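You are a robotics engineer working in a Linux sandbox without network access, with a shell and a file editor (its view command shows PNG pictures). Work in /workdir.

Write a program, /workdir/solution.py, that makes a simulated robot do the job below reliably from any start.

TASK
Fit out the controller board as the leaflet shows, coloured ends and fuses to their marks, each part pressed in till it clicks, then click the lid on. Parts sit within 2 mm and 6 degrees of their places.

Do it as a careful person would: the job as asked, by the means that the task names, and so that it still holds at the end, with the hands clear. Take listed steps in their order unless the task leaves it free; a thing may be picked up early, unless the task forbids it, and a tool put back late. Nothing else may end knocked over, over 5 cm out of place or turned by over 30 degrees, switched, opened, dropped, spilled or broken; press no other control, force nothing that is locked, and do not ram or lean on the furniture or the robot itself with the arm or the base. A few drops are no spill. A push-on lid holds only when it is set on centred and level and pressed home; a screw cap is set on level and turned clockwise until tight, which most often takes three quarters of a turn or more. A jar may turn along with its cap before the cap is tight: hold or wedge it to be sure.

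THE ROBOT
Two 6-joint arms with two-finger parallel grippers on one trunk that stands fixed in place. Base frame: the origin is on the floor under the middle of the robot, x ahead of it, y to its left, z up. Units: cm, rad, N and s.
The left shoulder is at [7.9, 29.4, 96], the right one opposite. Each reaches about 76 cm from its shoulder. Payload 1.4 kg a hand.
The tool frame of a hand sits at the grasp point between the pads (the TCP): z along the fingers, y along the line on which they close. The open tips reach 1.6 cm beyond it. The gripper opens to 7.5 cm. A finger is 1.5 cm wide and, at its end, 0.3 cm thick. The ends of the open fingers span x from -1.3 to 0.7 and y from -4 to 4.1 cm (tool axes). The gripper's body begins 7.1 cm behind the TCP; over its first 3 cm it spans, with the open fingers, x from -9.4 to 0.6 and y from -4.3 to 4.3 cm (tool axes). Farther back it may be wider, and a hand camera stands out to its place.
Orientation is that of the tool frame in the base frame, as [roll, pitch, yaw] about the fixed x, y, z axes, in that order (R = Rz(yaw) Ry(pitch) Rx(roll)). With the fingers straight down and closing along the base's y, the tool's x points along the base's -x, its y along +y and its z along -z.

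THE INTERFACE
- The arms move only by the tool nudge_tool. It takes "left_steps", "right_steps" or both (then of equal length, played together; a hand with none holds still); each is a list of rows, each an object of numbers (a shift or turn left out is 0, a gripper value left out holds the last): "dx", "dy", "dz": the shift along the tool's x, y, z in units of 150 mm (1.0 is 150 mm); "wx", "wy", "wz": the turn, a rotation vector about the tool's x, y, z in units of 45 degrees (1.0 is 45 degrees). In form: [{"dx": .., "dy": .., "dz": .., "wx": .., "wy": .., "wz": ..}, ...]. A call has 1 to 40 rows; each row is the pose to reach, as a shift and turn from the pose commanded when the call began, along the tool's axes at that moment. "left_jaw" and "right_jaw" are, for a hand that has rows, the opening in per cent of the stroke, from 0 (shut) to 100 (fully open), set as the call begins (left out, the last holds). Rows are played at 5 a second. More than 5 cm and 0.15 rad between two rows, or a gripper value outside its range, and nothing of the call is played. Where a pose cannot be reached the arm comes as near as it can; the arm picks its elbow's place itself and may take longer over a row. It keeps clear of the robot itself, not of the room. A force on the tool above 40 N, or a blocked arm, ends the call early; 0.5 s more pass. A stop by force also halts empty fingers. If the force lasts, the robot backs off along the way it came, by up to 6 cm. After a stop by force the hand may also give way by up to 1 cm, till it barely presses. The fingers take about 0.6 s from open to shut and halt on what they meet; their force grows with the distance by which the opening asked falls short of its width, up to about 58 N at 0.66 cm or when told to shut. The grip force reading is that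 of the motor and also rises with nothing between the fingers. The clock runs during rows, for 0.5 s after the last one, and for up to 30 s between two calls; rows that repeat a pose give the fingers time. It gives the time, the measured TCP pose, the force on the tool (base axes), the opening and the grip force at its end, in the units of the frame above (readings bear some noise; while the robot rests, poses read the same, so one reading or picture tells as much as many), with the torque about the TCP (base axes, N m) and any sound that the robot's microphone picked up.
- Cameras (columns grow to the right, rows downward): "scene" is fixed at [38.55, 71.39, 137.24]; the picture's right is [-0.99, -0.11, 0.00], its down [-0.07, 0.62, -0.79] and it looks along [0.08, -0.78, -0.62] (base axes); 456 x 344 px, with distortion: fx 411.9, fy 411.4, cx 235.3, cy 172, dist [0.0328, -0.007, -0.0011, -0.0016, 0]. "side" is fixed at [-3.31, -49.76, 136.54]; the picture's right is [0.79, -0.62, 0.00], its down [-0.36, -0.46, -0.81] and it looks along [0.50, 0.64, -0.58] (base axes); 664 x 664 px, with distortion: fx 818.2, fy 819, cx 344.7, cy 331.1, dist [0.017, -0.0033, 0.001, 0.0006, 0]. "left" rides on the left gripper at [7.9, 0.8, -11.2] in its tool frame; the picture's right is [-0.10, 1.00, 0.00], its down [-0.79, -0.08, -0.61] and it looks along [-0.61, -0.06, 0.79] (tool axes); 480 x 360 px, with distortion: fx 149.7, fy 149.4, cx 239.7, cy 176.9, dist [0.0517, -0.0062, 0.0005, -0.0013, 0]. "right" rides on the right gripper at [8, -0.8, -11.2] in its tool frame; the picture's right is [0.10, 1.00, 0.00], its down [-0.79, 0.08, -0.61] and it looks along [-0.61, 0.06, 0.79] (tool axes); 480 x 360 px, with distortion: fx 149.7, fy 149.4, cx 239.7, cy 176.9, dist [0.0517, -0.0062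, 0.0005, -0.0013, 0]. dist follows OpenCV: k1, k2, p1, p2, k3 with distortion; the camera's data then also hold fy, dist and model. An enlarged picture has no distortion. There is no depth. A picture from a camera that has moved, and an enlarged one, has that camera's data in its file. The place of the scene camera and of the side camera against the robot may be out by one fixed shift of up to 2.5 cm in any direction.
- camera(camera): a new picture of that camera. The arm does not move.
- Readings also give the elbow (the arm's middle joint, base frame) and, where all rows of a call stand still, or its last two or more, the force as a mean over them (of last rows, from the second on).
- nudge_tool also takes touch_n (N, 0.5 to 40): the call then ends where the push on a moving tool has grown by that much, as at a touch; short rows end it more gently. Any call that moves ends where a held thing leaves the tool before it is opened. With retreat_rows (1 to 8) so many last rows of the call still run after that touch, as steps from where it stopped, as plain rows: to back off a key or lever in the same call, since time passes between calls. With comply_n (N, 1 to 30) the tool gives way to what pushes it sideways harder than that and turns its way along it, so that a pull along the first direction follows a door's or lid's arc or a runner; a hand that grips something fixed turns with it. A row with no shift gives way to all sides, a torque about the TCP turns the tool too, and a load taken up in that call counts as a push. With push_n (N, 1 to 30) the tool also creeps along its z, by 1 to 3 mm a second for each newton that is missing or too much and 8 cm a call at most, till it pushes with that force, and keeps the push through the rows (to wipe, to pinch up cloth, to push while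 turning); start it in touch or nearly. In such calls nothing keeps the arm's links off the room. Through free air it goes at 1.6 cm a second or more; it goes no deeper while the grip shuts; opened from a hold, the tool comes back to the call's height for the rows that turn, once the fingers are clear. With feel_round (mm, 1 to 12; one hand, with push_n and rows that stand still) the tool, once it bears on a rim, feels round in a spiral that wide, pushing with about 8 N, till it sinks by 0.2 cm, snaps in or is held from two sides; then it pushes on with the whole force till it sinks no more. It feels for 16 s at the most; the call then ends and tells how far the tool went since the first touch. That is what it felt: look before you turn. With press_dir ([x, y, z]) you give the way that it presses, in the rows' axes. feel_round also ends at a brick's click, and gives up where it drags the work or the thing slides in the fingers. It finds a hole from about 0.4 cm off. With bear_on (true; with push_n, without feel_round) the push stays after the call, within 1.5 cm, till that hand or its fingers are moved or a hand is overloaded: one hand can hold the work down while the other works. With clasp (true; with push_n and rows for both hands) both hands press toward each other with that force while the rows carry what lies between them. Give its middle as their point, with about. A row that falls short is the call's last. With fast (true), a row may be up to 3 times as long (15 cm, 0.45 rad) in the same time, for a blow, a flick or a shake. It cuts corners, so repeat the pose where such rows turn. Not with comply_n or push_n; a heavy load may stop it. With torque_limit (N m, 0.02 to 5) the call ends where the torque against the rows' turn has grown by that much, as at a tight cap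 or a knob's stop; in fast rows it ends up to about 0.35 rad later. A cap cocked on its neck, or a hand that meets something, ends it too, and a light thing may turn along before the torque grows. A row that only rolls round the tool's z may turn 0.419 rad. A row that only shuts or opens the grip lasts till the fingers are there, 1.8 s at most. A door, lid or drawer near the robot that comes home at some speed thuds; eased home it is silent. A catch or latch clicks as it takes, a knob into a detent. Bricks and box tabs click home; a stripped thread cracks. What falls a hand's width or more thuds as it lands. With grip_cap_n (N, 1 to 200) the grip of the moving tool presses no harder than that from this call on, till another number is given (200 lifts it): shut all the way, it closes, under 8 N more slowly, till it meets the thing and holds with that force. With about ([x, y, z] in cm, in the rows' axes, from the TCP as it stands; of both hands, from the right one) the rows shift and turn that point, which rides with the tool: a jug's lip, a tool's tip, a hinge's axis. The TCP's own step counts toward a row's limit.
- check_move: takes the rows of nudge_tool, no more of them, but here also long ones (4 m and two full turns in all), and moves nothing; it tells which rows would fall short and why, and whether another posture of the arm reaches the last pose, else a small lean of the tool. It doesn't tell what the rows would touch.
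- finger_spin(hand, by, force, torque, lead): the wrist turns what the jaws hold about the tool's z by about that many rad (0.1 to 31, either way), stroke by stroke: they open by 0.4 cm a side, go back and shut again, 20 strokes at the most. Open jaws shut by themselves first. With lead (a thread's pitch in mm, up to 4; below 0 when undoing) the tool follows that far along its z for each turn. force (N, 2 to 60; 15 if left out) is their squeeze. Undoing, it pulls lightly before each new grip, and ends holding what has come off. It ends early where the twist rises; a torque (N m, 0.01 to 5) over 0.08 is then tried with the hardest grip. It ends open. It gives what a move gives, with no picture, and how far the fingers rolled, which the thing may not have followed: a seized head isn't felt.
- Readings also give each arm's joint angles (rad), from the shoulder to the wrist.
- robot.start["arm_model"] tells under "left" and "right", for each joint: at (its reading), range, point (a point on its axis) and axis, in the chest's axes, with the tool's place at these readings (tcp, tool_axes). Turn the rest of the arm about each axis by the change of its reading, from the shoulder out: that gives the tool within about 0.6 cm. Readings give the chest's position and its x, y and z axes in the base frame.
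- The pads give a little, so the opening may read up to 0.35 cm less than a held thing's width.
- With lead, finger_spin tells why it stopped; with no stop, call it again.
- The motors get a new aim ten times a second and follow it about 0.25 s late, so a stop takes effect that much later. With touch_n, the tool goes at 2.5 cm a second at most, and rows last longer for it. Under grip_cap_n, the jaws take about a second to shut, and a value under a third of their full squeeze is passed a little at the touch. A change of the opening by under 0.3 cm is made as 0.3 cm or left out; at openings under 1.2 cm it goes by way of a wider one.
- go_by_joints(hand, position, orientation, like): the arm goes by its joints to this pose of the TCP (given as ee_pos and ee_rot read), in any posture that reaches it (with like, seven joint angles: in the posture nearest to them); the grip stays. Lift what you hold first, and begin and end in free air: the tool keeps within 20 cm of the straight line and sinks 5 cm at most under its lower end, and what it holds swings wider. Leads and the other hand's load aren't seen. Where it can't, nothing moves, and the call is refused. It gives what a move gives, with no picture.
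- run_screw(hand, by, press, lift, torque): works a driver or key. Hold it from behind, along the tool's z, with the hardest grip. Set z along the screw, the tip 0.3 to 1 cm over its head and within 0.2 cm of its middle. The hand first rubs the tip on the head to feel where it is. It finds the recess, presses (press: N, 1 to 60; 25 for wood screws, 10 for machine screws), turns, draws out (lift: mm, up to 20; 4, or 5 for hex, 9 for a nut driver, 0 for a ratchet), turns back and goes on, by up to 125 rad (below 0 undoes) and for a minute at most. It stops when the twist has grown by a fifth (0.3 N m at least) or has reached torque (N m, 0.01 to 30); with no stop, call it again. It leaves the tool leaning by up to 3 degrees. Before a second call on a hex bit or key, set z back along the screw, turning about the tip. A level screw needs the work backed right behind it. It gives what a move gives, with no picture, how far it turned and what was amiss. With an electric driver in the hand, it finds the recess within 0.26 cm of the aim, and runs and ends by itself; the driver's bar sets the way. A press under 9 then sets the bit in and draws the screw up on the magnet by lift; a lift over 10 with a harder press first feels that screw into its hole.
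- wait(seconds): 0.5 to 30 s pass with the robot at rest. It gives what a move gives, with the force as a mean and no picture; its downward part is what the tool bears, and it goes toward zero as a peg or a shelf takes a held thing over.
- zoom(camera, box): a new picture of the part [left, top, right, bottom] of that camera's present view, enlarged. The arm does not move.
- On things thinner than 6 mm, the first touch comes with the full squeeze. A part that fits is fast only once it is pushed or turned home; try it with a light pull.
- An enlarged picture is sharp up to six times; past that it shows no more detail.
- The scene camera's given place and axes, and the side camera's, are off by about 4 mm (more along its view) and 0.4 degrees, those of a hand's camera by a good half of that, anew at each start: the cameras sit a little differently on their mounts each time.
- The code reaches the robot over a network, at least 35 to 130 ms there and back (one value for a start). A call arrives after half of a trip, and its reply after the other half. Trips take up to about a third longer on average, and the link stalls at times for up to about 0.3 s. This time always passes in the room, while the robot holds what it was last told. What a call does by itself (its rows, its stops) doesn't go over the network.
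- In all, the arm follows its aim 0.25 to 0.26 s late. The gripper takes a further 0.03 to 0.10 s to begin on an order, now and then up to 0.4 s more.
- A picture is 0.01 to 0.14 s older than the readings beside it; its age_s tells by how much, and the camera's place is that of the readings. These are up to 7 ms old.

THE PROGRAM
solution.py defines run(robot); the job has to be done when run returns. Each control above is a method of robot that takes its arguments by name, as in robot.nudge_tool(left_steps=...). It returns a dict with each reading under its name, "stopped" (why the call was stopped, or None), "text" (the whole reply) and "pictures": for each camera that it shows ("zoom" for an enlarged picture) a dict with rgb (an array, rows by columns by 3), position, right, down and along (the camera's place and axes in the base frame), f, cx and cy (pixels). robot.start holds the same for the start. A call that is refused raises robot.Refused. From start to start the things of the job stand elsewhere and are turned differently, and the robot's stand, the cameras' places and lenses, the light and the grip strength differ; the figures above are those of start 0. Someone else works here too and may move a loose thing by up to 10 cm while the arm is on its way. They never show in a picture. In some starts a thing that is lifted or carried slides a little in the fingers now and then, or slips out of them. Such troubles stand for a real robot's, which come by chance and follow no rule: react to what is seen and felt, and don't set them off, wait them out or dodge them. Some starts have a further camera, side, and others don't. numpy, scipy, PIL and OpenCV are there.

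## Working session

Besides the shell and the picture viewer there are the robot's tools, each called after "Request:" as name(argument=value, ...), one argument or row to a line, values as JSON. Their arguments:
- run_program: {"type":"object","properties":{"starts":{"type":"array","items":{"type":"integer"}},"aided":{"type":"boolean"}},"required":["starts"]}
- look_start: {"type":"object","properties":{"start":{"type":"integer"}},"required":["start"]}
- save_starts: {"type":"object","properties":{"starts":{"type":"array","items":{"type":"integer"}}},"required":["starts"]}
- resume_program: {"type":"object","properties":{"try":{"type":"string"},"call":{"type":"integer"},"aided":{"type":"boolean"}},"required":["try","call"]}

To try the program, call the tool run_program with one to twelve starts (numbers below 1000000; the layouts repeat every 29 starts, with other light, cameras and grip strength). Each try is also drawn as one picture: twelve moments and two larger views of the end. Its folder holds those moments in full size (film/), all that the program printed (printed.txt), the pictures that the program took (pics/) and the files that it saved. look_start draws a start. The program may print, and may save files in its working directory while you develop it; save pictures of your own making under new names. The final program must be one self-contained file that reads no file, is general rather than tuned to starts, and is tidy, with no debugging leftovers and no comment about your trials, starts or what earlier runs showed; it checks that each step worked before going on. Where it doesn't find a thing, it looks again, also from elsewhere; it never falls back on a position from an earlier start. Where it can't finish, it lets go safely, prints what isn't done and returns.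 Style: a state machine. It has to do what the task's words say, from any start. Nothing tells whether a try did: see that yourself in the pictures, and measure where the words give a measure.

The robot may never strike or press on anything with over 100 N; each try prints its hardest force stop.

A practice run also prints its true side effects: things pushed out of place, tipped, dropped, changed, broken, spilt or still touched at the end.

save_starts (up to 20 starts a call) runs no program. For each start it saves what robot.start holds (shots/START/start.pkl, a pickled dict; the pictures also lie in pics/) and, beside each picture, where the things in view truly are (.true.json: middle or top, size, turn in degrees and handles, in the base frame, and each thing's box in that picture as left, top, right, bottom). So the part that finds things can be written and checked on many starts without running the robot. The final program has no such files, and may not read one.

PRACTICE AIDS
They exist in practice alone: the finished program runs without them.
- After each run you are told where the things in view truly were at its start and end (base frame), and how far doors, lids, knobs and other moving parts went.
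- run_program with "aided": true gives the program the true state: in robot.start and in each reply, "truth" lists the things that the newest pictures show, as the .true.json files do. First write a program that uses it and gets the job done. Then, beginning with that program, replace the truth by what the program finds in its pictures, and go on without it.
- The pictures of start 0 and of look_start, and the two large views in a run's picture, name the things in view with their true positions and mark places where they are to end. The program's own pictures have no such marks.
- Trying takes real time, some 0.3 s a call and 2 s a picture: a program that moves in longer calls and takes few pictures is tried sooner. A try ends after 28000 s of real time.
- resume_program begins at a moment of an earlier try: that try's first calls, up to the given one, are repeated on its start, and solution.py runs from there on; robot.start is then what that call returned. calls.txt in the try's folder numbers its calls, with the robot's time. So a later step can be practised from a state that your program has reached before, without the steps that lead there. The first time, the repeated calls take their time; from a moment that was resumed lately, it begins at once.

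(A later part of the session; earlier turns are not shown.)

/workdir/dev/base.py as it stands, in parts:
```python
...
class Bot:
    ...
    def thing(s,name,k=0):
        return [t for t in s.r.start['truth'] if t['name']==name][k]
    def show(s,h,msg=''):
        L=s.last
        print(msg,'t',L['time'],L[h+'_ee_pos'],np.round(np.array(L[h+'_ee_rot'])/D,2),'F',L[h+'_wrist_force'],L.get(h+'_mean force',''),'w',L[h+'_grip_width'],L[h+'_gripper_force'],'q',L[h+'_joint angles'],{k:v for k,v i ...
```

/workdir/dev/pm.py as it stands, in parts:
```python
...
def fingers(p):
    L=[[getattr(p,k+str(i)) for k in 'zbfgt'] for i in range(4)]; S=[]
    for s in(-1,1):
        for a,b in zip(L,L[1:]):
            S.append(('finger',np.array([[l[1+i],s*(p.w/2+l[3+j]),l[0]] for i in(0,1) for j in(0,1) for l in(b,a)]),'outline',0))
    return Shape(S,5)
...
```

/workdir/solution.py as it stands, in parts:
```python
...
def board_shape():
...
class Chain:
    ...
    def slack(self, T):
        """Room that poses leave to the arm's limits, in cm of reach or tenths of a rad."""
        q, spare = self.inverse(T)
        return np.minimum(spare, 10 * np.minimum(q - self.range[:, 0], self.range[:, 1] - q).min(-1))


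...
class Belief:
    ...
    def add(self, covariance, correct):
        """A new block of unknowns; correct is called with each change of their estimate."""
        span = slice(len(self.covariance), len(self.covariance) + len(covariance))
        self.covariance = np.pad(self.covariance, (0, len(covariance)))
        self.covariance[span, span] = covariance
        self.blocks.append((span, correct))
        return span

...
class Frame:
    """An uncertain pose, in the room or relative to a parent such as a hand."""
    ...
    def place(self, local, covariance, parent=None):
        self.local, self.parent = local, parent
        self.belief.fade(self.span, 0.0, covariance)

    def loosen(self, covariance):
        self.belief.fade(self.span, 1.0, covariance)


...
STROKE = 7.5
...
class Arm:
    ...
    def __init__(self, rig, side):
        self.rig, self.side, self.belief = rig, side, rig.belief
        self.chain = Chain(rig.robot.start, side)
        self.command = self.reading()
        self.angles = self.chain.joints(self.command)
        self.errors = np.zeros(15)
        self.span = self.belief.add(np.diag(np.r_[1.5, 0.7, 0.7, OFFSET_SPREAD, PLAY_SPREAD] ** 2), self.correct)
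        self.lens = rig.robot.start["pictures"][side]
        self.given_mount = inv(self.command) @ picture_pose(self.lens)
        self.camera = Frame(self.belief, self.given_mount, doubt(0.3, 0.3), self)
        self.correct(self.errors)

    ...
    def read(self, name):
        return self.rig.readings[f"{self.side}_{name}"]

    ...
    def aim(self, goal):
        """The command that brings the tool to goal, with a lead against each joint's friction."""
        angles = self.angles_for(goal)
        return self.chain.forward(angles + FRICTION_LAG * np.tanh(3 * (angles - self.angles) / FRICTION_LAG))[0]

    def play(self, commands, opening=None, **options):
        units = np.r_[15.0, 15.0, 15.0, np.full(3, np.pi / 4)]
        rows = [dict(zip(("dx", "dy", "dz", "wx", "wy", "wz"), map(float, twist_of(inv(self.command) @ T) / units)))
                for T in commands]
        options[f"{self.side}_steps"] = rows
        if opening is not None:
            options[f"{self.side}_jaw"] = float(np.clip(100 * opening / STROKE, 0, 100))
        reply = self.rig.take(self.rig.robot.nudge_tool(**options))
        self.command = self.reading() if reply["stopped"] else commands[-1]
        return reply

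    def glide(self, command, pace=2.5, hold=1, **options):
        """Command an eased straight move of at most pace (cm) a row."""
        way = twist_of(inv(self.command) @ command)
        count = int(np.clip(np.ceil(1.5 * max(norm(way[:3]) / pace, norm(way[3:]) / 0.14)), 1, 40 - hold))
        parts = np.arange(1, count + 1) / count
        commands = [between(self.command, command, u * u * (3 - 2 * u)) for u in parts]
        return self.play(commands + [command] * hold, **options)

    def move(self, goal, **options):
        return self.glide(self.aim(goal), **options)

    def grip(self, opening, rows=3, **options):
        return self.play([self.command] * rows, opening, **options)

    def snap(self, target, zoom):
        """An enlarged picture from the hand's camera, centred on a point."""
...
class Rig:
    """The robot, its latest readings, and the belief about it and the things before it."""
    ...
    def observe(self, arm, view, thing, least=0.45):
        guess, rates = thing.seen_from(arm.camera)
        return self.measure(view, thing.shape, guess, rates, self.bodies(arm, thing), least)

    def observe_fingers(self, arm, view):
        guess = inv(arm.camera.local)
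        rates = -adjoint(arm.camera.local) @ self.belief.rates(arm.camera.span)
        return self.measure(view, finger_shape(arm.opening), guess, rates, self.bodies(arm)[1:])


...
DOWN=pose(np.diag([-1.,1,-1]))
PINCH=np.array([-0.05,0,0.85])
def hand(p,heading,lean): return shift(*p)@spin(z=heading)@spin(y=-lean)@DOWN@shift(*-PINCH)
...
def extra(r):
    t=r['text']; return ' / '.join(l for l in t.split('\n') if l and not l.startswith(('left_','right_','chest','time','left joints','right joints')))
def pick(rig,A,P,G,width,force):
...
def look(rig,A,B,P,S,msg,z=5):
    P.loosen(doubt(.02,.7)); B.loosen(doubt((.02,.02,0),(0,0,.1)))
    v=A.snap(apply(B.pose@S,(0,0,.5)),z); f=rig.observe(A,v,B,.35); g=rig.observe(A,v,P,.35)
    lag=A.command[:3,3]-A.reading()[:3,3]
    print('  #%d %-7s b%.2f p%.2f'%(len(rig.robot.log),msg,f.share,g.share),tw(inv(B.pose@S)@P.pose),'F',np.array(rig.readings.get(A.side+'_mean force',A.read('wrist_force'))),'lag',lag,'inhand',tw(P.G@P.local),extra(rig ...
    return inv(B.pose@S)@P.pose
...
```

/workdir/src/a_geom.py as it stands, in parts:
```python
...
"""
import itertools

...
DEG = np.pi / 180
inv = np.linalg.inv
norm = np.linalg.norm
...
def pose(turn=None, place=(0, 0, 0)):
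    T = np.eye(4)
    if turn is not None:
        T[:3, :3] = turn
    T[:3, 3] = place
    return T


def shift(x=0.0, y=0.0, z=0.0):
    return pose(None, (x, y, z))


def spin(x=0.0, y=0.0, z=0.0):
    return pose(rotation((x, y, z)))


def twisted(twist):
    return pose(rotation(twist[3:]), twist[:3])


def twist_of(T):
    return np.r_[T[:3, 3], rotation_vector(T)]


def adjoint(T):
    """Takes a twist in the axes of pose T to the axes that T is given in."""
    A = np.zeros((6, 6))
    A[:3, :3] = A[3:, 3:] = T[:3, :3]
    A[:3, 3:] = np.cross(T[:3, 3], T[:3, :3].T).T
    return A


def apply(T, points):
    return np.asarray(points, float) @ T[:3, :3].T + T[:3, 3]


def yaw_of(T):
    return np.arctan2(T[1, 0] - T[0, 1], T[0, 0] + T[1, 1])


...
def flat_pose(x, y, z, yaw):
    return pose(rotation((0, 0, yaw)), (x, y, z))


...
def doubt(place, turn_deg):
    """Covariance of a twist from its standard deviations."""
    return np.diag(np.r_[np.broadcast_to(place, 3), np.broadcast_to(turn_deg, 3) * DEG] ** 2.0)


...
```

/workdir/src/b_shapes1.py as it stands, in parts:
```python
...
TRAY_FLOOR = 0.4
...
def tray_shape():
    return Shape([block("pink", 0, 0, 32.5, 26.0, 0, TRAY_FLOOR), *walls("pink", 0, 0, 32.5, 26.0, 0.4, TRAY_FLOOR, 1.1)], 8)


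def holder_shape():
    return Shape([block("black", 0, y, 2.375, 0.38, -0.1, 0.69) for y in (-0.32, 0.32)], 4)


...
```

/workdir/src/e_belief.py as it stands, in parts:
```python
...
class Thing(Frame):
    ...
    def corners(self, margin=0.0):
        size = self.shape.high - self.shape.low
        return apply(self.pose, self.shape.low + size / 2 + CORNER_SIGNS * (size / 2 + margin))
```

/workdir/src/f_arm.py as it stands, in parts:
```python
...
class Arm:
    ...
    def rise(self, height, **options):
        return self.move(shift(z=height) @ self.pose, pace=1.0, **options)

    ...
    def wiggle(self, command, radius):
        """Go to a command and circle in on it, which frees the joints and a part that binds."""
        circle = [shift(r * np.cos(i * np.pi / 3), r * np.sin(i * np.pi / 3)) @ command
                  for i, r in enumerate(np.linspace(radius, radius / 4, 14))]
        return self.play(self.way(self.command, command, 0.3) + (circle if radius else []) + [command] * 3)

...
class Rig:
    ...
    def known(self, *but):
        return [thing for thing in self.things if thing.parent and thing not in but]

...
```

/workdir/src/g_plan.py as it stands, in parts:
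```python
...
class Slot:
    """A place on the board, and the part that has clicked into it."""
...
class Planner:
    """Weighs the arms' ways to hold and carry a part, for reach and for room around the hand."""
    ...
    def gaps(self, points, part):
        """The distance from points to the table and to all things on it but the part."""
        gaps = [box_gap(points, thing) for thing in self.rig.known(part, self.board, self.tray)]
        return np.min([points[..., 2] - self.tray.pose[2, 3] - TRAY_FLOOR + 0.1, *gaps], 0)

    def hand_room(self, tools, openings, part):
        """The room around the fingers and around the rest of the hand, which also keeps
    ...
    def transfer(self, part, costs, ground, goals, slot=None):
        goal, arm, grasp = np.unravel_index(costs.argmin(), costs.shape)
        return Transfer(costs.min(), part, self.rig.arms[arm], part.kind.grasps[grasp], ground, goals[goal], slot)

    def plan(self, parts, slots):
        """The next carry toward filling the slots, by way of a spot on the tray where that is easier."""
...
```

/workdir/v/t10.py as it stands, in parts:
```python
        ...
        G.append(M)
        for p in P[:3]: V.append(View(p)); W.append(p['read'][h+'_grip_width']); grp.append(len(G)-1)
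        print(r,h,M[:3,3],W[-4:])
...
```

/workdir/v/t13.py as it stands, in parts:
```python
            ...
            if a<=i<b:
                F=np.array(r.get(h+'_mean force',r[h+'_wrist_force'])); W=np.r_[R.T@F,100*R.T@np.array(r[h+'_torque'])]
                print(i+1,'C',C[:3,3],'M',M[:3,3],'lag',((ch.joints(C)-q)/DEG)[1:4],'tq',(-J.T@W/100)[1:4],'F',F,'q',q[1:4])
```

```bash
cd /workdir && cat > src/h_scene.py <<'EOF'
# ----------------------------------------------------------------------------- scene

RESTING = doubt((0.4, 0.4, 0.03), (0.15, 0.15, 3))


class Scene:
    def __init__(self, rig):
        self.rig = rig
        self.table = Frame(rig.belief, shift(z=74.0), doubt((0, 0, 1.0), 0))
        self.board, self.tray = rig.add(board_shape()), rig.add(tray_shape())
        self.parts = [rig.add(kind.shape, kind) for step in LEAFLET for kind, _ in step]
        self.holders = {kind: rig.add(holder_shape()) for kind in FUSES.values()}

    @property
    def level(self):
        return self.table.pose[2, 3]


EOF
cat > src/i_job.py <<'EOF'
# ----------------------------------------------------------------------------- the job

class GiveUp(Exception):
    """The job cannot be finished."""


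def around(point, radius):
    return point + radius * np.r_[np.eye(3), -np.eye(3)]


class Job:
    """The state machine.  Each state is a method that returns the next one."""

    def __init__(self, robot):
        self.rig = Rig(robot)
        self.scene = Scene(self.rig)
        self.planner = Planner(self.rig, self.scene.board, self.scene.tray)
        self.steps = [[Slot(*entry) for entry in step] for step in LEAFLET]
        self.transfer = self.part = self.arm = self.eye = None
        self.setbacks = collections.Counter()
        self.misses = 0

    def run(self):
        state = self.survey
        try:
            while state:
                state = state()
        except GiveUp as reason:
            print(f"Stopped: {reason}.")

    # ---- moves and looks that the states share

    def setback(self, what, most):
        self.setbacks[what, self.part] += 1
        if self.setbacks[what, self.part] > most:
            raise GiveUp(what)

    def travel(self, arm, goal, opening=None):
        """Rise, cross at the least height that clears all things, and come down to goal."""
        load = self.part if self.part and self.part.parent is arm else None
        for height in np.arange(6.0, 14.0, 1.5):
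            up, down = (shift(z=max(0.0, self.scene.level + height - apply(T, PINCH)[2])) for T in (arm.pose, goal))
            if not self.scene.board.parent:
                continue
            path = np.array(arm.way(up @ arm.pose, down @ goal, 1.0))
            room = np.min(self.planner.hand_room(path, opening or arm.opening, load))
            if load:
                room = min(room, *(self.planner.gaps(apply(T @ load.local, load.kind.rim), load).min() for T in path))
            if room > 1.3:
                break
        end = arm.aim(goal)
        return arm.glide(up @ arm.command, down @ end, end, hold=4, opening=opening)

    def park(self, arm):
        goal = hand(arm.chain.base + (19, 4 * np.sign(arm.chain.base[1]), 4), 0, 0)
        if norm(arm.pose[:3, 3] - goal[:3, 3]) > 5:
            self.travel(arm, goal)

    def other(self, arm):
        return self.rig.arms[arm is self.rig.arms[0]]

    def face(self, arm, target, distance, elevation, swing=0.0):
        """Bring an empty hand's camera to look down at a point, past its fingers."""
        way = target - arm.chain.base
        heading = np.arctan2(way[1], way[0]) + swing
        tool = hand((0, 0, 0), heading, min(75 * DEG - elevation, 32 * DEG))
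        eye = target + distance * apply(spin(z=heading), (-np.cos(elevation), 0, np.sin(elevation)))
        goal = shift(*eye - apply(tool, arm.camera.local[:3, 3])) @ tool
        for _ in range(20):
            if arm.chain.slack(goal) < 2:
                inward = arm.chain.base + 30 * way / norm(way) - goal[:3, 3]
                goal = shift(*inward[:2] / norm(inward[:2])) @ goal
        self.travel(arm, goal, STROKE)

    def tool_for(self, height, aside=(0.0, 0.0)):
        """The tool's pose that holds the part that high over its goal."""
        return self.transfer.ground.pose @ self.transfer.goal @ shift(*aside, height) @ inv(self.part.local)

    def offset(self):
        """The part's pose in the axes of its goal."""
        return inv(self.transfer.ground.pose @ self.transfer.goal) @ self.part.pose

    def close_up(self, eye, margin=0.0):
        if self.part.kind is LID:
            return eye.snap(self.part.corners(1.0 + margin))
        return eye.snap(around(apply(self.part.pose, (0, 0, 0.7)), 3.8 + margin))

    def watch(self):
        """Look at the held part and at the board under it; False if the part does not show."""
        self.part.loosen(doubt(0.02, 0.5))
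        view = self.close_up(self.eye)
        if self.transfer.slot:
            self.scene.board.loosen(doubt((0.03, 0.03, 0), (0, 0, 0.15)))
            self.rig.observe(self.eye, view, self.scene.board, 0.35)
        return self.rig.observe(self.eye, view, self.part, 0.35).found

    def holding(self):
        return self.arm.opening > 0.6 * self.transfer.grasp.width

    # ---- the states

    def survey(self):
        raise NotImplementedError

    def choose(self):
        slots = next(filter(None, ([slot for slot in step if not slot.part] for step in self.steps)), None)
        if not slots:
            return self.finish
        kinds = [slot.kind for slot in slots]
        parts = [part for part in self.scene.parts if part.kind in kinds and part.parent is self.scene.table]
        self.transfer = parts and self.planner.plan(parts, slots)
        if not self.transfer:
            self.setback(f"no {kinds[0].name} is to be found within reach", 3)
            return self.survey
        self.part, self.arm = self.transfer.part, self.transfer.arm
        self.eye, self.misses = self.arm, 0
        return self.approach

    def approach(self):
        """Hover over the part and see that it is still there."""
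        arm, part, grasp = self.arm, self.part, self.transfer.grasp
        self.park(self.other(arm))
        self.travel(arm, shift(z=3.8) @ part.pose @ grasp.tool, grasp.width + 1.3)
        part.loosen(RESTING)
        if self.rig.observe(arm, self.close_up(arm, 0.8), part).found:
            return self.straddle
        self.setback(f"the {part.kind.name} is not where it was seen", 5)
        return self.survey

    def straddle(self):
        """Bring the open fingers down on both sides of the part."""
        arm, part, grasp = self.arm, self.part, self.transfer.grasp
        for height in (1.7, 0.5, 0.0, 0.0, 0.0, 0.0):
            arm.move(shift(z=height) @ part.pose @ grasp.tool, pace=0.7, hold=2)
            self.rig.observe(arm, self.close_up(arm), part, 0.35)
            off = apply(arm.pose, PINCH) - apply(part.pose @ grasp.tool, PINCH)
            if height == 0 and abs(off[2]) < 0.1 and abs(off @ arm.pose[:3, 1]) < 0.12 and norm(off) < 0.22:
                break
        return self.take

    def take(self):
        """Grip and lift the part; the pads centre and square it."""
        arm, part, grasp = self.arm, self.part, self.transfer.grasp
        arm.grip(0, 7)
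        if abs(arm.opening - grasp.width) > 0.25:
            self.setback(f"the {part.kind.name} cannot be gripped", 4)
            arm.grip(grasp.width + 1.3)
            arm.rise(3.5)
            return self.survey
        pads = inv(arm.pose @ shift(*PINCH))
        planned = inv(grasp.tool @ shift(*PINCH))
        held = twisted(twist_of(pads @ part.pose @ inv(planned)) * (1, 0, 1, 0, 1, 0)) @ planned
        rates = adjoint(inv(held))
        part.place(arm, shift(*PINCH) @ held, rates @ doubt((0.08, 0.04, 0.08), (1, 2, 1)) @ rates.T)
        arm.rise(1.5)
        if not self.holding():
            return self.lose
        self.rig.observe(arm, self.close_up(arm), part, 0.35)
        return self.carry

    def carry(self):
        """Bring the part over its goal."""
        arm, part, board = self.arm, self.part, self.scene.board
        self.travel(arm, self.tool_for(4.5 if part.kind is LID else 3.3))
        if not self.holding():
            return self.lose
        if not self.transfer.slot:
            return self.set_down
        if part.kind is LID:
            self.eye = self.other(arm)
            self.face(self.eye, board.middle, 42, 33 * DEG)
        board.loosen(doubt((0.3, 0.3, 0), (0, 0, 1)))
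        self.rig.observe(self.eye, self.eye.snap(around(apply(board.pose, self.transfer.goal[:3, 3] / 2), 9)), board)
        return self.align

    def align(self):
        """Line the part up just over the mouth of its socket."""
        kind = self.part.kind
        heights = [2.2, 0.9] if kind is LID and not self.misses else [0.9] if not self.misses else []
        for height in heights + [0.3] * 4:
            self.arm.move(self.tool_for(kind.mouth - kind.seat + height), pace=0.7, hold=2)
            if not self.holding():
                return self.lose
            self.watch()
            if height == 0.3 and norm((apply(self.offset(), kind.rim) - kind.rim)[:, :2], axis=1).max() < 0.13:
                break
        return self.press

    def press(self):
        """Push the part in, a little harder each time and keeping it centred, till it clicks."""
        arm, kind = self.arm, self.part.kind
        depth, clicks = kind.mouth - kind.seat, self.rig.clicks
        turn = 2.4 * self.misses
        aside = 0.06 * np.sqrt(max(self.misses - 1, 0)) * np.array([np.cos(turn), np.sin(turn)])
        command, radius = arm.aim(self.tool_for(depth - 0.4, aside)), 0.0
        for _ in range(12):
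            moved = arm.wiggle(command, radius)
            force = arm.read("mean force")[2] if moved else np.inf
            self.watch()
            left = self.offset()[2, 3]
            if self.rig.clicks > clicks and left < 0.25:
                self.transfer.slot.part = self.part
                return self.release
            astray = self.offset()[:2, 3] - aside
            if force > 31 or (force > 13 and left > depth - 0.25 and norm(astray) > 0.2):
                break
            back = self.part.pose[:2, :2] @ np.clip(-0.8 * astray, -0.25, 0.25)
            command = shift(*back, -np.clip((34 - force) / 50, 0.15, 0.3)) @ command
            radius = 0.35 if force > 5 else 0.0
        self.misses += 1
        self.setback(f"the {kind.name} does not click in", 5)
        return self.align

    def set_down(self):
        """Stand the part on the tray."""
        self.watch()
        self.arm.move(self.tool_for(0.7), pace=0.7, hold=3)
        free = self.arm.read("mean force")[2]
        self.arm.move(self.tool_for(0.2), pace=0.3, hold=3)
        for _ in range(8):
            if self.arm.read("mean force")[2] > free + 2.5:
                break
            self.arm.glide(shift(z=-0.15) @ self.arm.command, hold=3)
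        return self.release

    def release(self):
        """Ease off, open the fingers a little and draw them straight up."""
        arm, part = self.arm, self.part
        if self.transfer.slot:
            arm.move(self.tool_for(0.0), pace=0.4, hold=2)
        arm.grip(arm.opening + 0.9)
        if self.transfer.slot:
            part.place(self.scene.board, self.transfer.goal, doubt(0.1, 1.5))
        else:
            here = part.pose
            part.place(self.scene.table, flat_pose(*here[:2, 3], TRAY_FLOOR, yaw_of(here)), RESTING)
        arm.rise(3.5, hold=2)
        return self.inspect

    def inspect(self):
        view = self.close_up(self.eye)
        if self.transfer.slot:
            self.rig.observe(self.eye, view, self.scene.board, 0.35)
        self.rig.observe(self.eye, view, self.part)
        return self.choose

    def lose(self):
        self.setback(f"the {self.part.kind.name} keeps slipping away", 3)
        self.part.parent = None
        return self.survey

    def finish(self):
        for arm in self.rig.arms:
            self.park(arm)


def run(robot):
    Job(robot).run()
EOF
cat > dev/trace.py <<'EOF'
# ---- dev tracing
import pickle, time, sys, traceback
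np.set_printoptions(precision=2, suppress=True, linewidth=200)
LOG=[]
def say(*a): LOG.append(' '.join(str(x) for x in a))
def tw(T):
    t=twist_of(T); return '[%5.2f %5.2f %5.2f|%4.1f %4.1f %4.1f]'%(*t[:3],*t[3:]/DEG)
def extra(r):
    return ' / '.join(l for l in r['text'].split('\n') if l and not l.startswith(('left_','right_','chest','time','left joints','right joints')))
class Rec:
    def __init__(s, robot):
        s.robot=robot; s.start=robot.start; s.Refused=robot.Refused; s.log=[]; s.truth=robot.start.get('truth'); s.npic=0
    def strip(s,r):
        r=dict(r); r['pictures']={k:{a:b for a,b in p.items() if a!='rgb'} for k,p in (r.get('pictures') or {}).items()}; return r
    def __getattr__(s,n):
        def f(**k):
            r=getattr(s.robot,n)(**k); s.log.append((n,k,s.strip(r)))
            if r.get('truth'): s.truth=r['truth']
            if r.get('pictures'): s.npic+=1
            elif n=='nudge_tool':
                h='left' if 'left_steps' in k else 'right'
                s.last='F%s w%.2f'%(np.array(r.get(h+'_mean force',r[h+'_wrist_force'])).round(0),r[h+'_grip_width'])
                if extra(r): say('    !',len(s.log),extra(r)[:200])
            return r
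        return f
    def save(s): pickle.dump((s.strip(s.start),s.log),open('rec.pkl','wb'))
JOB=[None]
def _trace(name):
    f=getattr(Job,name)
    def g(self):
        JOB[0]=self; say(' ',name,'#%d'%len(self.rig.robot.log)); r=f(self)
        t=self.transfer
        if name=='choose' and t and r.__name__=='approach':
            say('==',t.part.kind.name,t.arm.side,'head %d lean %d cost %.1f'%(round(yaw_of(t.grasp.tool@inv(DOWN))/DEG),round(t.grasp.lean/DEG),t.cost),'at',t.part.pose[:3,3].round(1),'to','slot' if t.slot else 'tray',(t.ground.pose@t.goal)[:2,3].round(1))
        return r
    g.__name__=name; setattr(Job,name,g)
_n=list(Job.__dict__)
for n in _n[_n.index('survey'):]:
    if not n.startswith('_'): _trace(n)
_obs=Rig.observe
def _observe(self,arm,view,thing,*a,**k):
    f=_obs(self,arm,view,thing,*a,**k); j=JOB[0]
    s='    p%d %s %.2f/%d%s'%(self.robot.npic,thing.kind.name[:5] if thing.kind else 'board' if thing is j.scene.board else 'other',f.share,f.count,'' if f.found else ' MISS')
    if thing is j.part and j.transfer:
        G=j.transfer.grasp.tool
        if thing.parent is j.scene.table: s+=' tool'+tw(inv(thing.pose)@j.arm.pose@inv(G))
        else:
            if norm(j.offset()[:2,3])<3: s+=' off'+tw(j.offset())
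            if thing.parent is j.arm: s+=' held'+tw(G@thing.local)
        s+=' '+self.robot.last
    if LOG[-1].startswith('    p%d '%self.robot.npic): LOG[-1]+=s[s.index(' ',5):]
    else: say(s)
    return f
Rig.observe=_observe
_run=run
def run(robot):
    robot=Rec(robot); t0=time.process_time()
    try: _run(robot)
    except Exception: say(traceback.format_exc()); raise
    finally:
        say('cpu',time.process_time()-t0,'pics',robot.npic)
        if not hasattr(robot.robot,'replay'): robot.save(); open('trace.txt','w').write('\n'.join(LOG)+'\n')
EOF
cat > dev/stub.py <<'EOF'
K={'motor driver':DRIVER,'red blade fuse':FUSES['red'],'blue blade fuse':FUSES['blue'],'terminal block':TERMINAL,'plug-in relay':RELAY,'radio module':RADIO,'fan lid':LID}
def survey(self):
    rig,sc=self.rig,self.scene; JOB[0]=self
    tp=lambda t:flat_pose(*t['centre'][:2],t['foot_top_z'][0]-74,t['yaw']*DEG)
    first=not sc.board.parent
    for arm in rig.arms[::-1]:
        self.park(self.other(arm)); self.face(arm,np.array([47,5 if arm.side=='left' else -10,74.]),36,55*DEG)
        f=rig.observe_fingers(arm,arm.snap(around(arm.pose[:3,3],5.5))); say('fingers',f.share,f.count,tw(inv(arm.given_mount)@arm.camera.local))
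        v=arm.snap(around(np.array([47,0,74.]),32)); T=rig.robot.truth
        if arm.side=='right':
            for p in sc.parts:
                if p.parent is sc.table: p.parent=None
        for t in T:
            if t['name']=='controller board': sc.board.place(sc.table,tp(t),RESTING)
            if t['name']=='antistatic tray': sc.tray.place(sc.table,tp(t),RESTING)
            if t['name']=='fan lid' and not sc.tray.parent: sc.tray.place(sc.table,tp(t)@shift(0,8.3,-.4)@spin(z=-np.pi/2),RESTING)
            if t['name'] in K and 'yaw' in t and not any(norm(p.pose[:2,3]-t['centre'][:2])<1.5 for p in rig.known() if p.kind is K[t['name']]):
                p=next((p for p in sc.parts if p.kind is K[t['name']] and not p.parent),None)
                if p: p.place(sc.table,tp(t),RESTING)
                if first and not p.kind.stands: sc.holders[p.kind].place(sc.table,tp(t),RESTING)
        th=sc.board if arm.side=='left' else sc.parts[-1]
        if th.parent: rig.observe(arm,arm.snap(th.corners(3)),th)
    return self.choose
Job.survey=survey
EOF
sed -i 's/^import itertools/import collections\nimport itertools/' src/a_geom.py
cat > mk.sh <<'EOF'
#!/bin/bash
# usage: mk.sh [dev files...]
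cd /workdir; cat src/*.py > solution.py; for f in "$@"; do cat dev/$f.py >> solution.py; done; python3 -B -c "import solution"
EOF
./mk.sh trace stub
```

```text
(no output)
```

Request:
run_program(
  starts=[13,5,3],
  aided=true,
)

```text
start 13: the program crashed; ended at 779 s after 512 calls; force stops 1, the hardest at 42 N; side effects: cb lid is still touched; picture: runs/011_start13/film.png
truly, at the start (base frame, cm): controller board middle [44.2, 21.2, 75.0], turned -91.0 degrees; motor driver middle [50.5, 5.1, 75.6], turned -87.0 degrees; motor driver middle [50.7, 0.1, 75.6], turned -87.0 degrees; motor driver middle [51.0, -4.9, 75.6], turned -87.0 degrees; motor driver middle [45.7, 4.9, 75.6], turned -87.0 degrees; motor driver middle [45.9, -0.1, 75.6], turned -87.0 degrees; red blade fuse middle [31.5, 4.1, 75.4], turned -87.0 degrees; blue blade fuse middle [31.8, -0.9, 75.4], turned -87.0 degrees; terminal block middle [40.4, 4.6, 75.4], turned -87.0 degrees; terminal block middle [40.6, -0.4, 75.4], turned -87.0 degrees; plug-in relay middle [45.5, -5.2, 75.8], turned -87.0 degrees; radio module middle [35.4, -5.7, 75.3], turned -87.0 degrees; fan lid middle [42.1, -16.4, 77.5], turned 3.0 degrees; folded teal t-shirt middle [39.1, -38.5, 77.1], turned -89.0 degrees; folded teal t-shirt middle [40.0, -39.2, 75.0], turned -91.0 degrees; antistatic tray middle [41.7, -8.1, 74.6], turned -87.0 degrees
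truly, at the end (base frame, cm): controller board middle [45.4, 21.2, 75.0], turned -92.0 degrees; motor driver middle [49.4, 27.5, 76.4], turned -91.0 degrees; motor driver middle [49.3, 24.3, 76.4], turned -92.0 degrees; motor driver middle [49.2, 21.1, 76.4], turned -91.0 degrees; motor driver middle [49.1, 17.9, 76.4], turned -92.0 degrees; motor driver middle [49.0, 14.7, 76.4], turned -91.0 degrees; red blade fuse middle [45.4, 27.7, 76.1], turned -92.0 degrees; blue blade fuse middle [45.3, 24.0, 76.1], turned -91.0 degrees; terminal block middle [41.5, 27.8, 76.1], turned -92.0 degrees; terminal block middle [41.4, 24.2, 76.1], turned -92.0 degrees; plug-in relay middle [43.2, 19.9, 76.6], turned -92.0 degrees; radio module middle [43.1, 15.3, 76.1], turned -92.0 degrees; fan lid middle [45.5, 21.2, 78.1], turned 88.0 degrees; antistatic tray middle [41.7, -8.1, 74.6], turned -87.0 degrees; purple t-shirt middle [35.8, 45.9, 77.9], its own corners (two of the hem, then the upper outer ends) [[39.0, 50.0, 74.5], [36.5, 45.1, 74.5], [24.6, 44.8, 74.5], [31.9, 48.4, 74.5]], the middle of its top edge [33.4, 46.7, 81.3], 16% lying open; laundry basket middle [35.8, 47.0, 77.5], turned -90.0 degrees
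Traceback (most recent call last):
  File "solution.py", line 1300, in run
    try: _run(robot)
         ~~~~^^^^^^^
  File "solution.py", line 1242, in run
    Job(robot).run()
    ~~~~~~~~~~~~~~^^
  File "solution.py", line 1011, in run
    state = state()
  File "solution.py", line 1273, in g
    JOB[0]=self; say(' ',name,'#%d'%len(self.rig.robot.log)); r=f(self)
                                                                ~^^^^^^
  File "solution.py", line 1182, in press
    force = arm.read("mean force")[2] if moved else np.inf
            ~~~~~~~~^^^^^^^^^^^^^^
  File "solution.py", line 658, in read
    return self.rig.readings[f"{self.side}_{name}"]
           ~~~~~~~~~~~~~~~~~^^^^^^^^^^^^^^^^^^^^^^^
KeyError: 'left_mean force'

start 5: the program ran to its end; ended at 1360 s after 735 calls; force stops 0; side effects: none; picture: runs/011_start5/film.png
truly, at the start (base frame, cm): controller board middle [56.0, 10.5, 75.0], turned 168.0 degrees; motor driver middle [60.4, -5.3, 75.6], turned -93.0 degrees; motor driver middle [60.1, -10.3, 75.6], turned -93.0 degrees; motor driver middle [59.8, -15.3, 75.6], turned -93.0 degrees; motor driver middle [55.6, -5.0, 75.6], turned -93.0 degrees; motor driver middle [55.3, -10.0, 75.6], turned -93.0 degrees; red blade fuse middle [41.4, -4.2, 75.4], turned -93.0 degrees; blue blade fuse middle [41.1, -9.2, 75.4], turned -93.0 degrees; terminal block middle [50.3, -4.7, 75.4], turned -93.0 degrees; terminal block middle [50.0, -9.7, 75.4], turned -93.0 degrees; plug-in relay middle [54.3, -14.9, 75.8], turned -93.0 degrees; radio module middle [44.2, -14.4, 75.3], turned -93.0 degrees; fan lid middle [49.7, -25.7, 77.5], turned -3.0 degrees; antistatic tray middle [50.2, -17.4, 74.6], turned -93.0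 degrees; purple t-shirt middle [45.8, 35.9, 77.9], its own corners (two of the hem, then the upper outer ends) [[49.0, 40.0, 74.5], [46.5, 35.1, 74.5], [34.6, 34.8, 74.5], [41.9, 38.4, 74.5]], the middle of its top edge [43.4, 36.7, 81.3], 16% lying open; laundry basket middle [45.8, 37.0, 77.5], turned -90.0 degrees
truly, at the end (base frame, cm): controller board middle [56.6, 10.5, 75.0], turned 166.0 degrees; motor driver middle [55.7, 6.8, 76.4], turned 166.0 degrees; motor driver middle [61.9, 5.3, 76.4], turned 166.0 degrees; motor driver middle [49.5, 8.3, 76.4], turned 167.0 degrees; motor driver middle [52.6, 7.5, 76.4], turned 167.0 degrees; motor driver middle [58.8, 6.0, 76.4], turned 166.0 degrees; red blade fuse middle [62.9, 9.1, 76.1], turned -12.0 degrees; blue blade fuse middle [59.4, 10.0, 76.1], turned -14.0 degrees; terminal block middle [60.3, 13.8, 76.1], turned 166.0 degrees; terminal block middle [63.8, 12.9, 76.1], turned 167.0 degrees; plug-in relay middle [55.8, 13.0, 76.6], turned -14.0 degrees; radio module middle [51.3, 13.9, 76.1], turned 167.0 degrees; fan lid middle [56.6, 10.5, 78.0], turned -14.0 degrees; purple t-shirt middle [45.8, 35.9, 77.9], its own corners (two of the hem, then the upper outer ends) [[49.0, 40.0, 74.5], [46.5, 35.1, 74.5], [34.6, 34.8, 74.5], [41.9, 38.4, 74.5]], the middle of its top edge [43.4, 36.7, 81.3], 16% lying open; laundry basket middle [45.8, 37.0, 77.5], turned -90.0 degrees; folded teal t-shirt middle [49.1, -48.5, 77.1], turned -89.0 degrees

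start 3: the program ran to its end; ended at 473 s after 268 calls; force stops 0; side effects: none; picture: runs/011_start3/film.png
truly, at the start (base frame, cm): controller board middle [45.7, 10.8, 75.0], turned -87.0 degrees; motor driver middle [52.8, -4.7, 75.6], turned -88.0 degrees; motor driver middle [53.0, -9.7, 75.6], turned -88.0 degrees; motor driver middle [53.2, -14.7, 75.6], turned -88.0 degrees; motor driver middle [48.0, -4.9, 75.6], turned -88.0 degrees; motor driver middle [48.2, -9.9, 75.6], turned -88.0 degrees; red blade fuse middle [33.8, -5.5, 75.4], turned -88.0 degrees; blue blade fuse middle [34.0, -10.5, 75.4], turned -88.0 degrees; terminal block middle [42.7, -5.1, 75.4], turned -88.0 degrees; terminal block middle [42.9, -10.1, 75.4], turned -88.0 degrees; plug-in relay middle [47.7, -14.9, 75.8], turned -88.0 degrees; radio module middle [37.6, -15.3, 75.3], turned -88.0 degrees; fan lid middle [44.2, -26.0, 77.5], turned 2.0 degrees; antistatic tray middle [43.8, -17.8, 74.6], turned -88.0 degrees; purple t-shirt middle [35.8, 35.9, 77.9], its own corners (two of the hem, then the upper outer ends) [[39.0, 40.0, 74.5], [36.5, 35.1, 74.5], [24.6, 34.8, 74.5], [31.9, 38.4, 74.5]], the middle of its top edge [33.4, 36.7, 81.3], 16% lying open; laundry basket middle [35.8, 37.0, 77.5], turned -90.0 degrees
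truly, at the end (base frame, cm): controller board middle [45.9, 10.8, 75.0], turned -87.0 degrees; motor driver middle [49.5, 14.2, 76.4], turned -87.0 degrees; motor driver middle [49.8, 7.8, 76.4], turned -87.0 degrees; motor driver middle [50.0, 4.6, 76.4], turned -86.0 degrees; motor driver middle [49.3, 17.4, 76.4], turned -87.0 degrees; motor driver middle [49.7, 11.0, 76.4], turned -87.0 degrees; red blade fuse middle [45.3, 17.2, 76.1], turned -88.0 degrees; blue blade fuse middle [34.0, -10.5, 75.4], turned -88.0 degrees; terminal block middle [42.7, -5.1, 75.4], turned -88.0 degrees; terminal block middle [42.9, -10.1, 75.4], turned -88.0 degrees; plug-in relay middle [47.7, -14.9, 75.8], turned -88.0 degrees; radio module middle [43.3, -13.7, 75.3], turned -84.0 degrees; fan lid middle [44.2, -26.0, 77.5], turned 2.0 degrees; antistatic tray middle [43.9, -17.8, 74.6], turned -88.0 degrees; folded teal t-shirt middle [39.1, -48.5, 77.1], turned -89.0 degrees; folded teal t-shirt middle [40.0, -49.2, 75.0], turned -91.0 degrees
Stopped: the blue fuse is not where it was seen.
```

```bash
cd /workdir; cat > v/sm.py <<'EOF'
import sys,re
for d in sys.argv[1:]:
    print(d); cur=''
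    for l in open(d+'/trace.txt'):
        if l.startswith('=='):
            print(cur); w=l.split(); i=w.index('head'); cur=' %s %s%s/%s%s'%(w[1][:5],w[i-1][0].upper(),w[i+1],w[i+3],'>' if ' tray ' in l else ':')
        elif l.startswith('    p'): cur+='?' if 'MISS' in l else '.'
        elif l.startswith('    !'): cur+='*' if l.strip().endswith('heard: snap') and 'stop' not in l else '!{'+l.strip()[2:70]+'}'
        elif re.match(r'  \w+ #',l):
            n=l.split()[0]; cur+=' '+{'approach':'a','straddle':'s','take':'t','carry':'c','align':'A','press':'P','release':'r','inspect':'i','choose':'','set_down':'d'}.get(n,n.upper())
        elif l.startswith('cpu'): cur+='\n '+l.strip()
    print(cur)
EOF
python3 v/sm.py runs/011*; sed -n '/== lid/,$p' runs/011_start13/trace.txt | cut -c1-170 | head -70
```

```text
runs/011_start13Traceback (most recent call last):
  File "/workdir/v/sm.py", line 4, in <module>
    for l in open(d+'/trace.txt'):
             ~~~~^^^^^^^^^^^^^^^^
FileNotFoundError: [Errno 2] No such file or directory: 'runs/011_start13/trace.txt'
sed: can't read runs/011_start13/trace.txt: No such file or directory
```

```bash
cd /workdir && ls -la runs/011_start13 runs/011_start3 runs/011_start5; ls runs/011_start13/pics | wc -l;  ls runs/011_start5/pics | wc -l; tail -3 runs/011_start5/calls.txt; ls runs/011_start5/pics | sort -n | tail -5; cat runs/011_start5/pics/$(ls runs/011_start5/pics | sort -n | grep 'zoom.json' | tail -1)
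```

```text
runs/011_start13:
total 1452
drwxr-xr-x  4 agent agent    4096 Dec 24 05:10 .
drwxr-xr-x 19 agent agent    4096 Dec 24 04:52 ..
-rw-r--r--  1 agent agent   10165 Jan  1  1970 calls.txt
drwxr-xr-x  2 agent agent    4096 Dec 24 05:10 film
-rw-r--r--  1 agent agent 1370047 Jan  1  1970 film.png
drwxr-xr-x  2 agent agent   20480 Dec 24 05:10 pics
-rw-r--r--  1 agent agent     966 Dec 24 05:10 printed.txt
-rw-r--r--  1 agent agent   62892 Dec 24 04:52 solution.py

runs/011_start3:
total 1516
drwxr-xr-x  4 agent agent    4096 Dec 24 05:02 .
drwxr-xr-x 19 agent agent    4096 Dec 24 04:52 ..
-rw-r--r--  1 agent agent    5206 Jan  1  1970 calls.txt
drwxr-xr-x  2 agent agent    4096 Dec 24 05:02 film
-rw-r--r--  1 agent agent 1447206 Jan  1  1970 film.png
drwxr-xr-x  2 agent agent   12288 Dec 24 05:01 pics
-rw-r--r--  1 agent agent      49 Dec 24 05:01 printed.txt
-rw-r--r--  1 agent agent   62892 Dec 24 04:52 solution.py

runs/011_start5:
total 1516
drwxr-xr-x  4 agent agent    4096 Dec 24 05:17 .
drwxr-xr-x 19 agent agent    4096 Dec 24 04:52 ..
-rw-r--r--  1 agent agent   15089 Jan  1  1970 calls.txt
drwxr-xr-x  2 agent agent    4096 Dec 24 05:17 film
-rw-r--r--  1 agent agent 1435137 Jan  1  1970 film.png
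drwxr-xr-x  2 agent agent   20480 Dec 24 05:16 pics
-rw-r--r--  1 agent agent       0 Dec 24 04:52 printed.txt
-rw-r--r--  1 agent agent   62892 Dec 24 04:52 solution.py
486
622
733 1346.7 s zoom
734 1354.0 s nudge_tool
735 1360.0 s nudge_tool
786_zoom.png
788_zoom.json
788_zoom.png
792_zoom.json
792_zoom.png
{"position": [28.3, -11.21, 98.23], "right": [-0.6646, 0.7469, -0.0212], "down": [0.242, 0.242, 0.9397], "along": [0.7069, 0.6194, -0.3416], "f": 694.2, "cx": 270.2, "cy": 339.2, "age_s": 0.094}
```

```bash
cd /workdir && sed -i "s/if not hasattr(robot.robot,'replay'):/if type(robot.robot).__name__!='Replay':/" dev/trace.py; grep -c zoom runs/011_start5/calls.txt; cat > v/pp.py <<'EOF'
# pp.py run cols cell i j k / a:b:c  -> v/a.png montage of pictures by number (1-based)
import sys,glob,os
from PIL import Image, ImageDraw
d,cols,s=sys.argv[1],int(sys.argv[2]),int(sys.argv[3])
fs=sorted([f for f in glob.glob(d+'/pics/*.png') if not os.path.basename(f).startswith('000_')],key=lambda f:int(os.path.basename(f).split('_')[0]))
idx=[]
for a in sys.argv[4:]: idx+=list(range(*map(int,a.split(':')))) if ':' in a else [int(a)]
idx=[i if i>0 else len(fs)+1+i for i in idx]
ims=[Image.open(fs[i-1]).convert('RGB') for i in idx]; ims=[im.resize((s,int(im.size[1]*s/im.size[0])),Image.LANCZOS) for im in ims]
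h=max(im.size[1] for im in ims); W=Image.new('RGB',(s*cols,h*((len(ims)+cols-1)//cols)))
for i,im in enumerate(ims):
    ImageDraw.Draw(im).text((2,2),str(idx[i]),fill=(255,255,0)); W.paste(im,((i%cols)*s,(i//cols)*h))
W.save('/workdir/v/a.png')
EOF
python3 v/pp.py runs/011_start3 4 400 1 2 3 4 5 6 -31 -1; cp v/a.png v/b.png; python3 v/pp.py runs/011_start5 4 400 -40:0:5
```

```text
307
```

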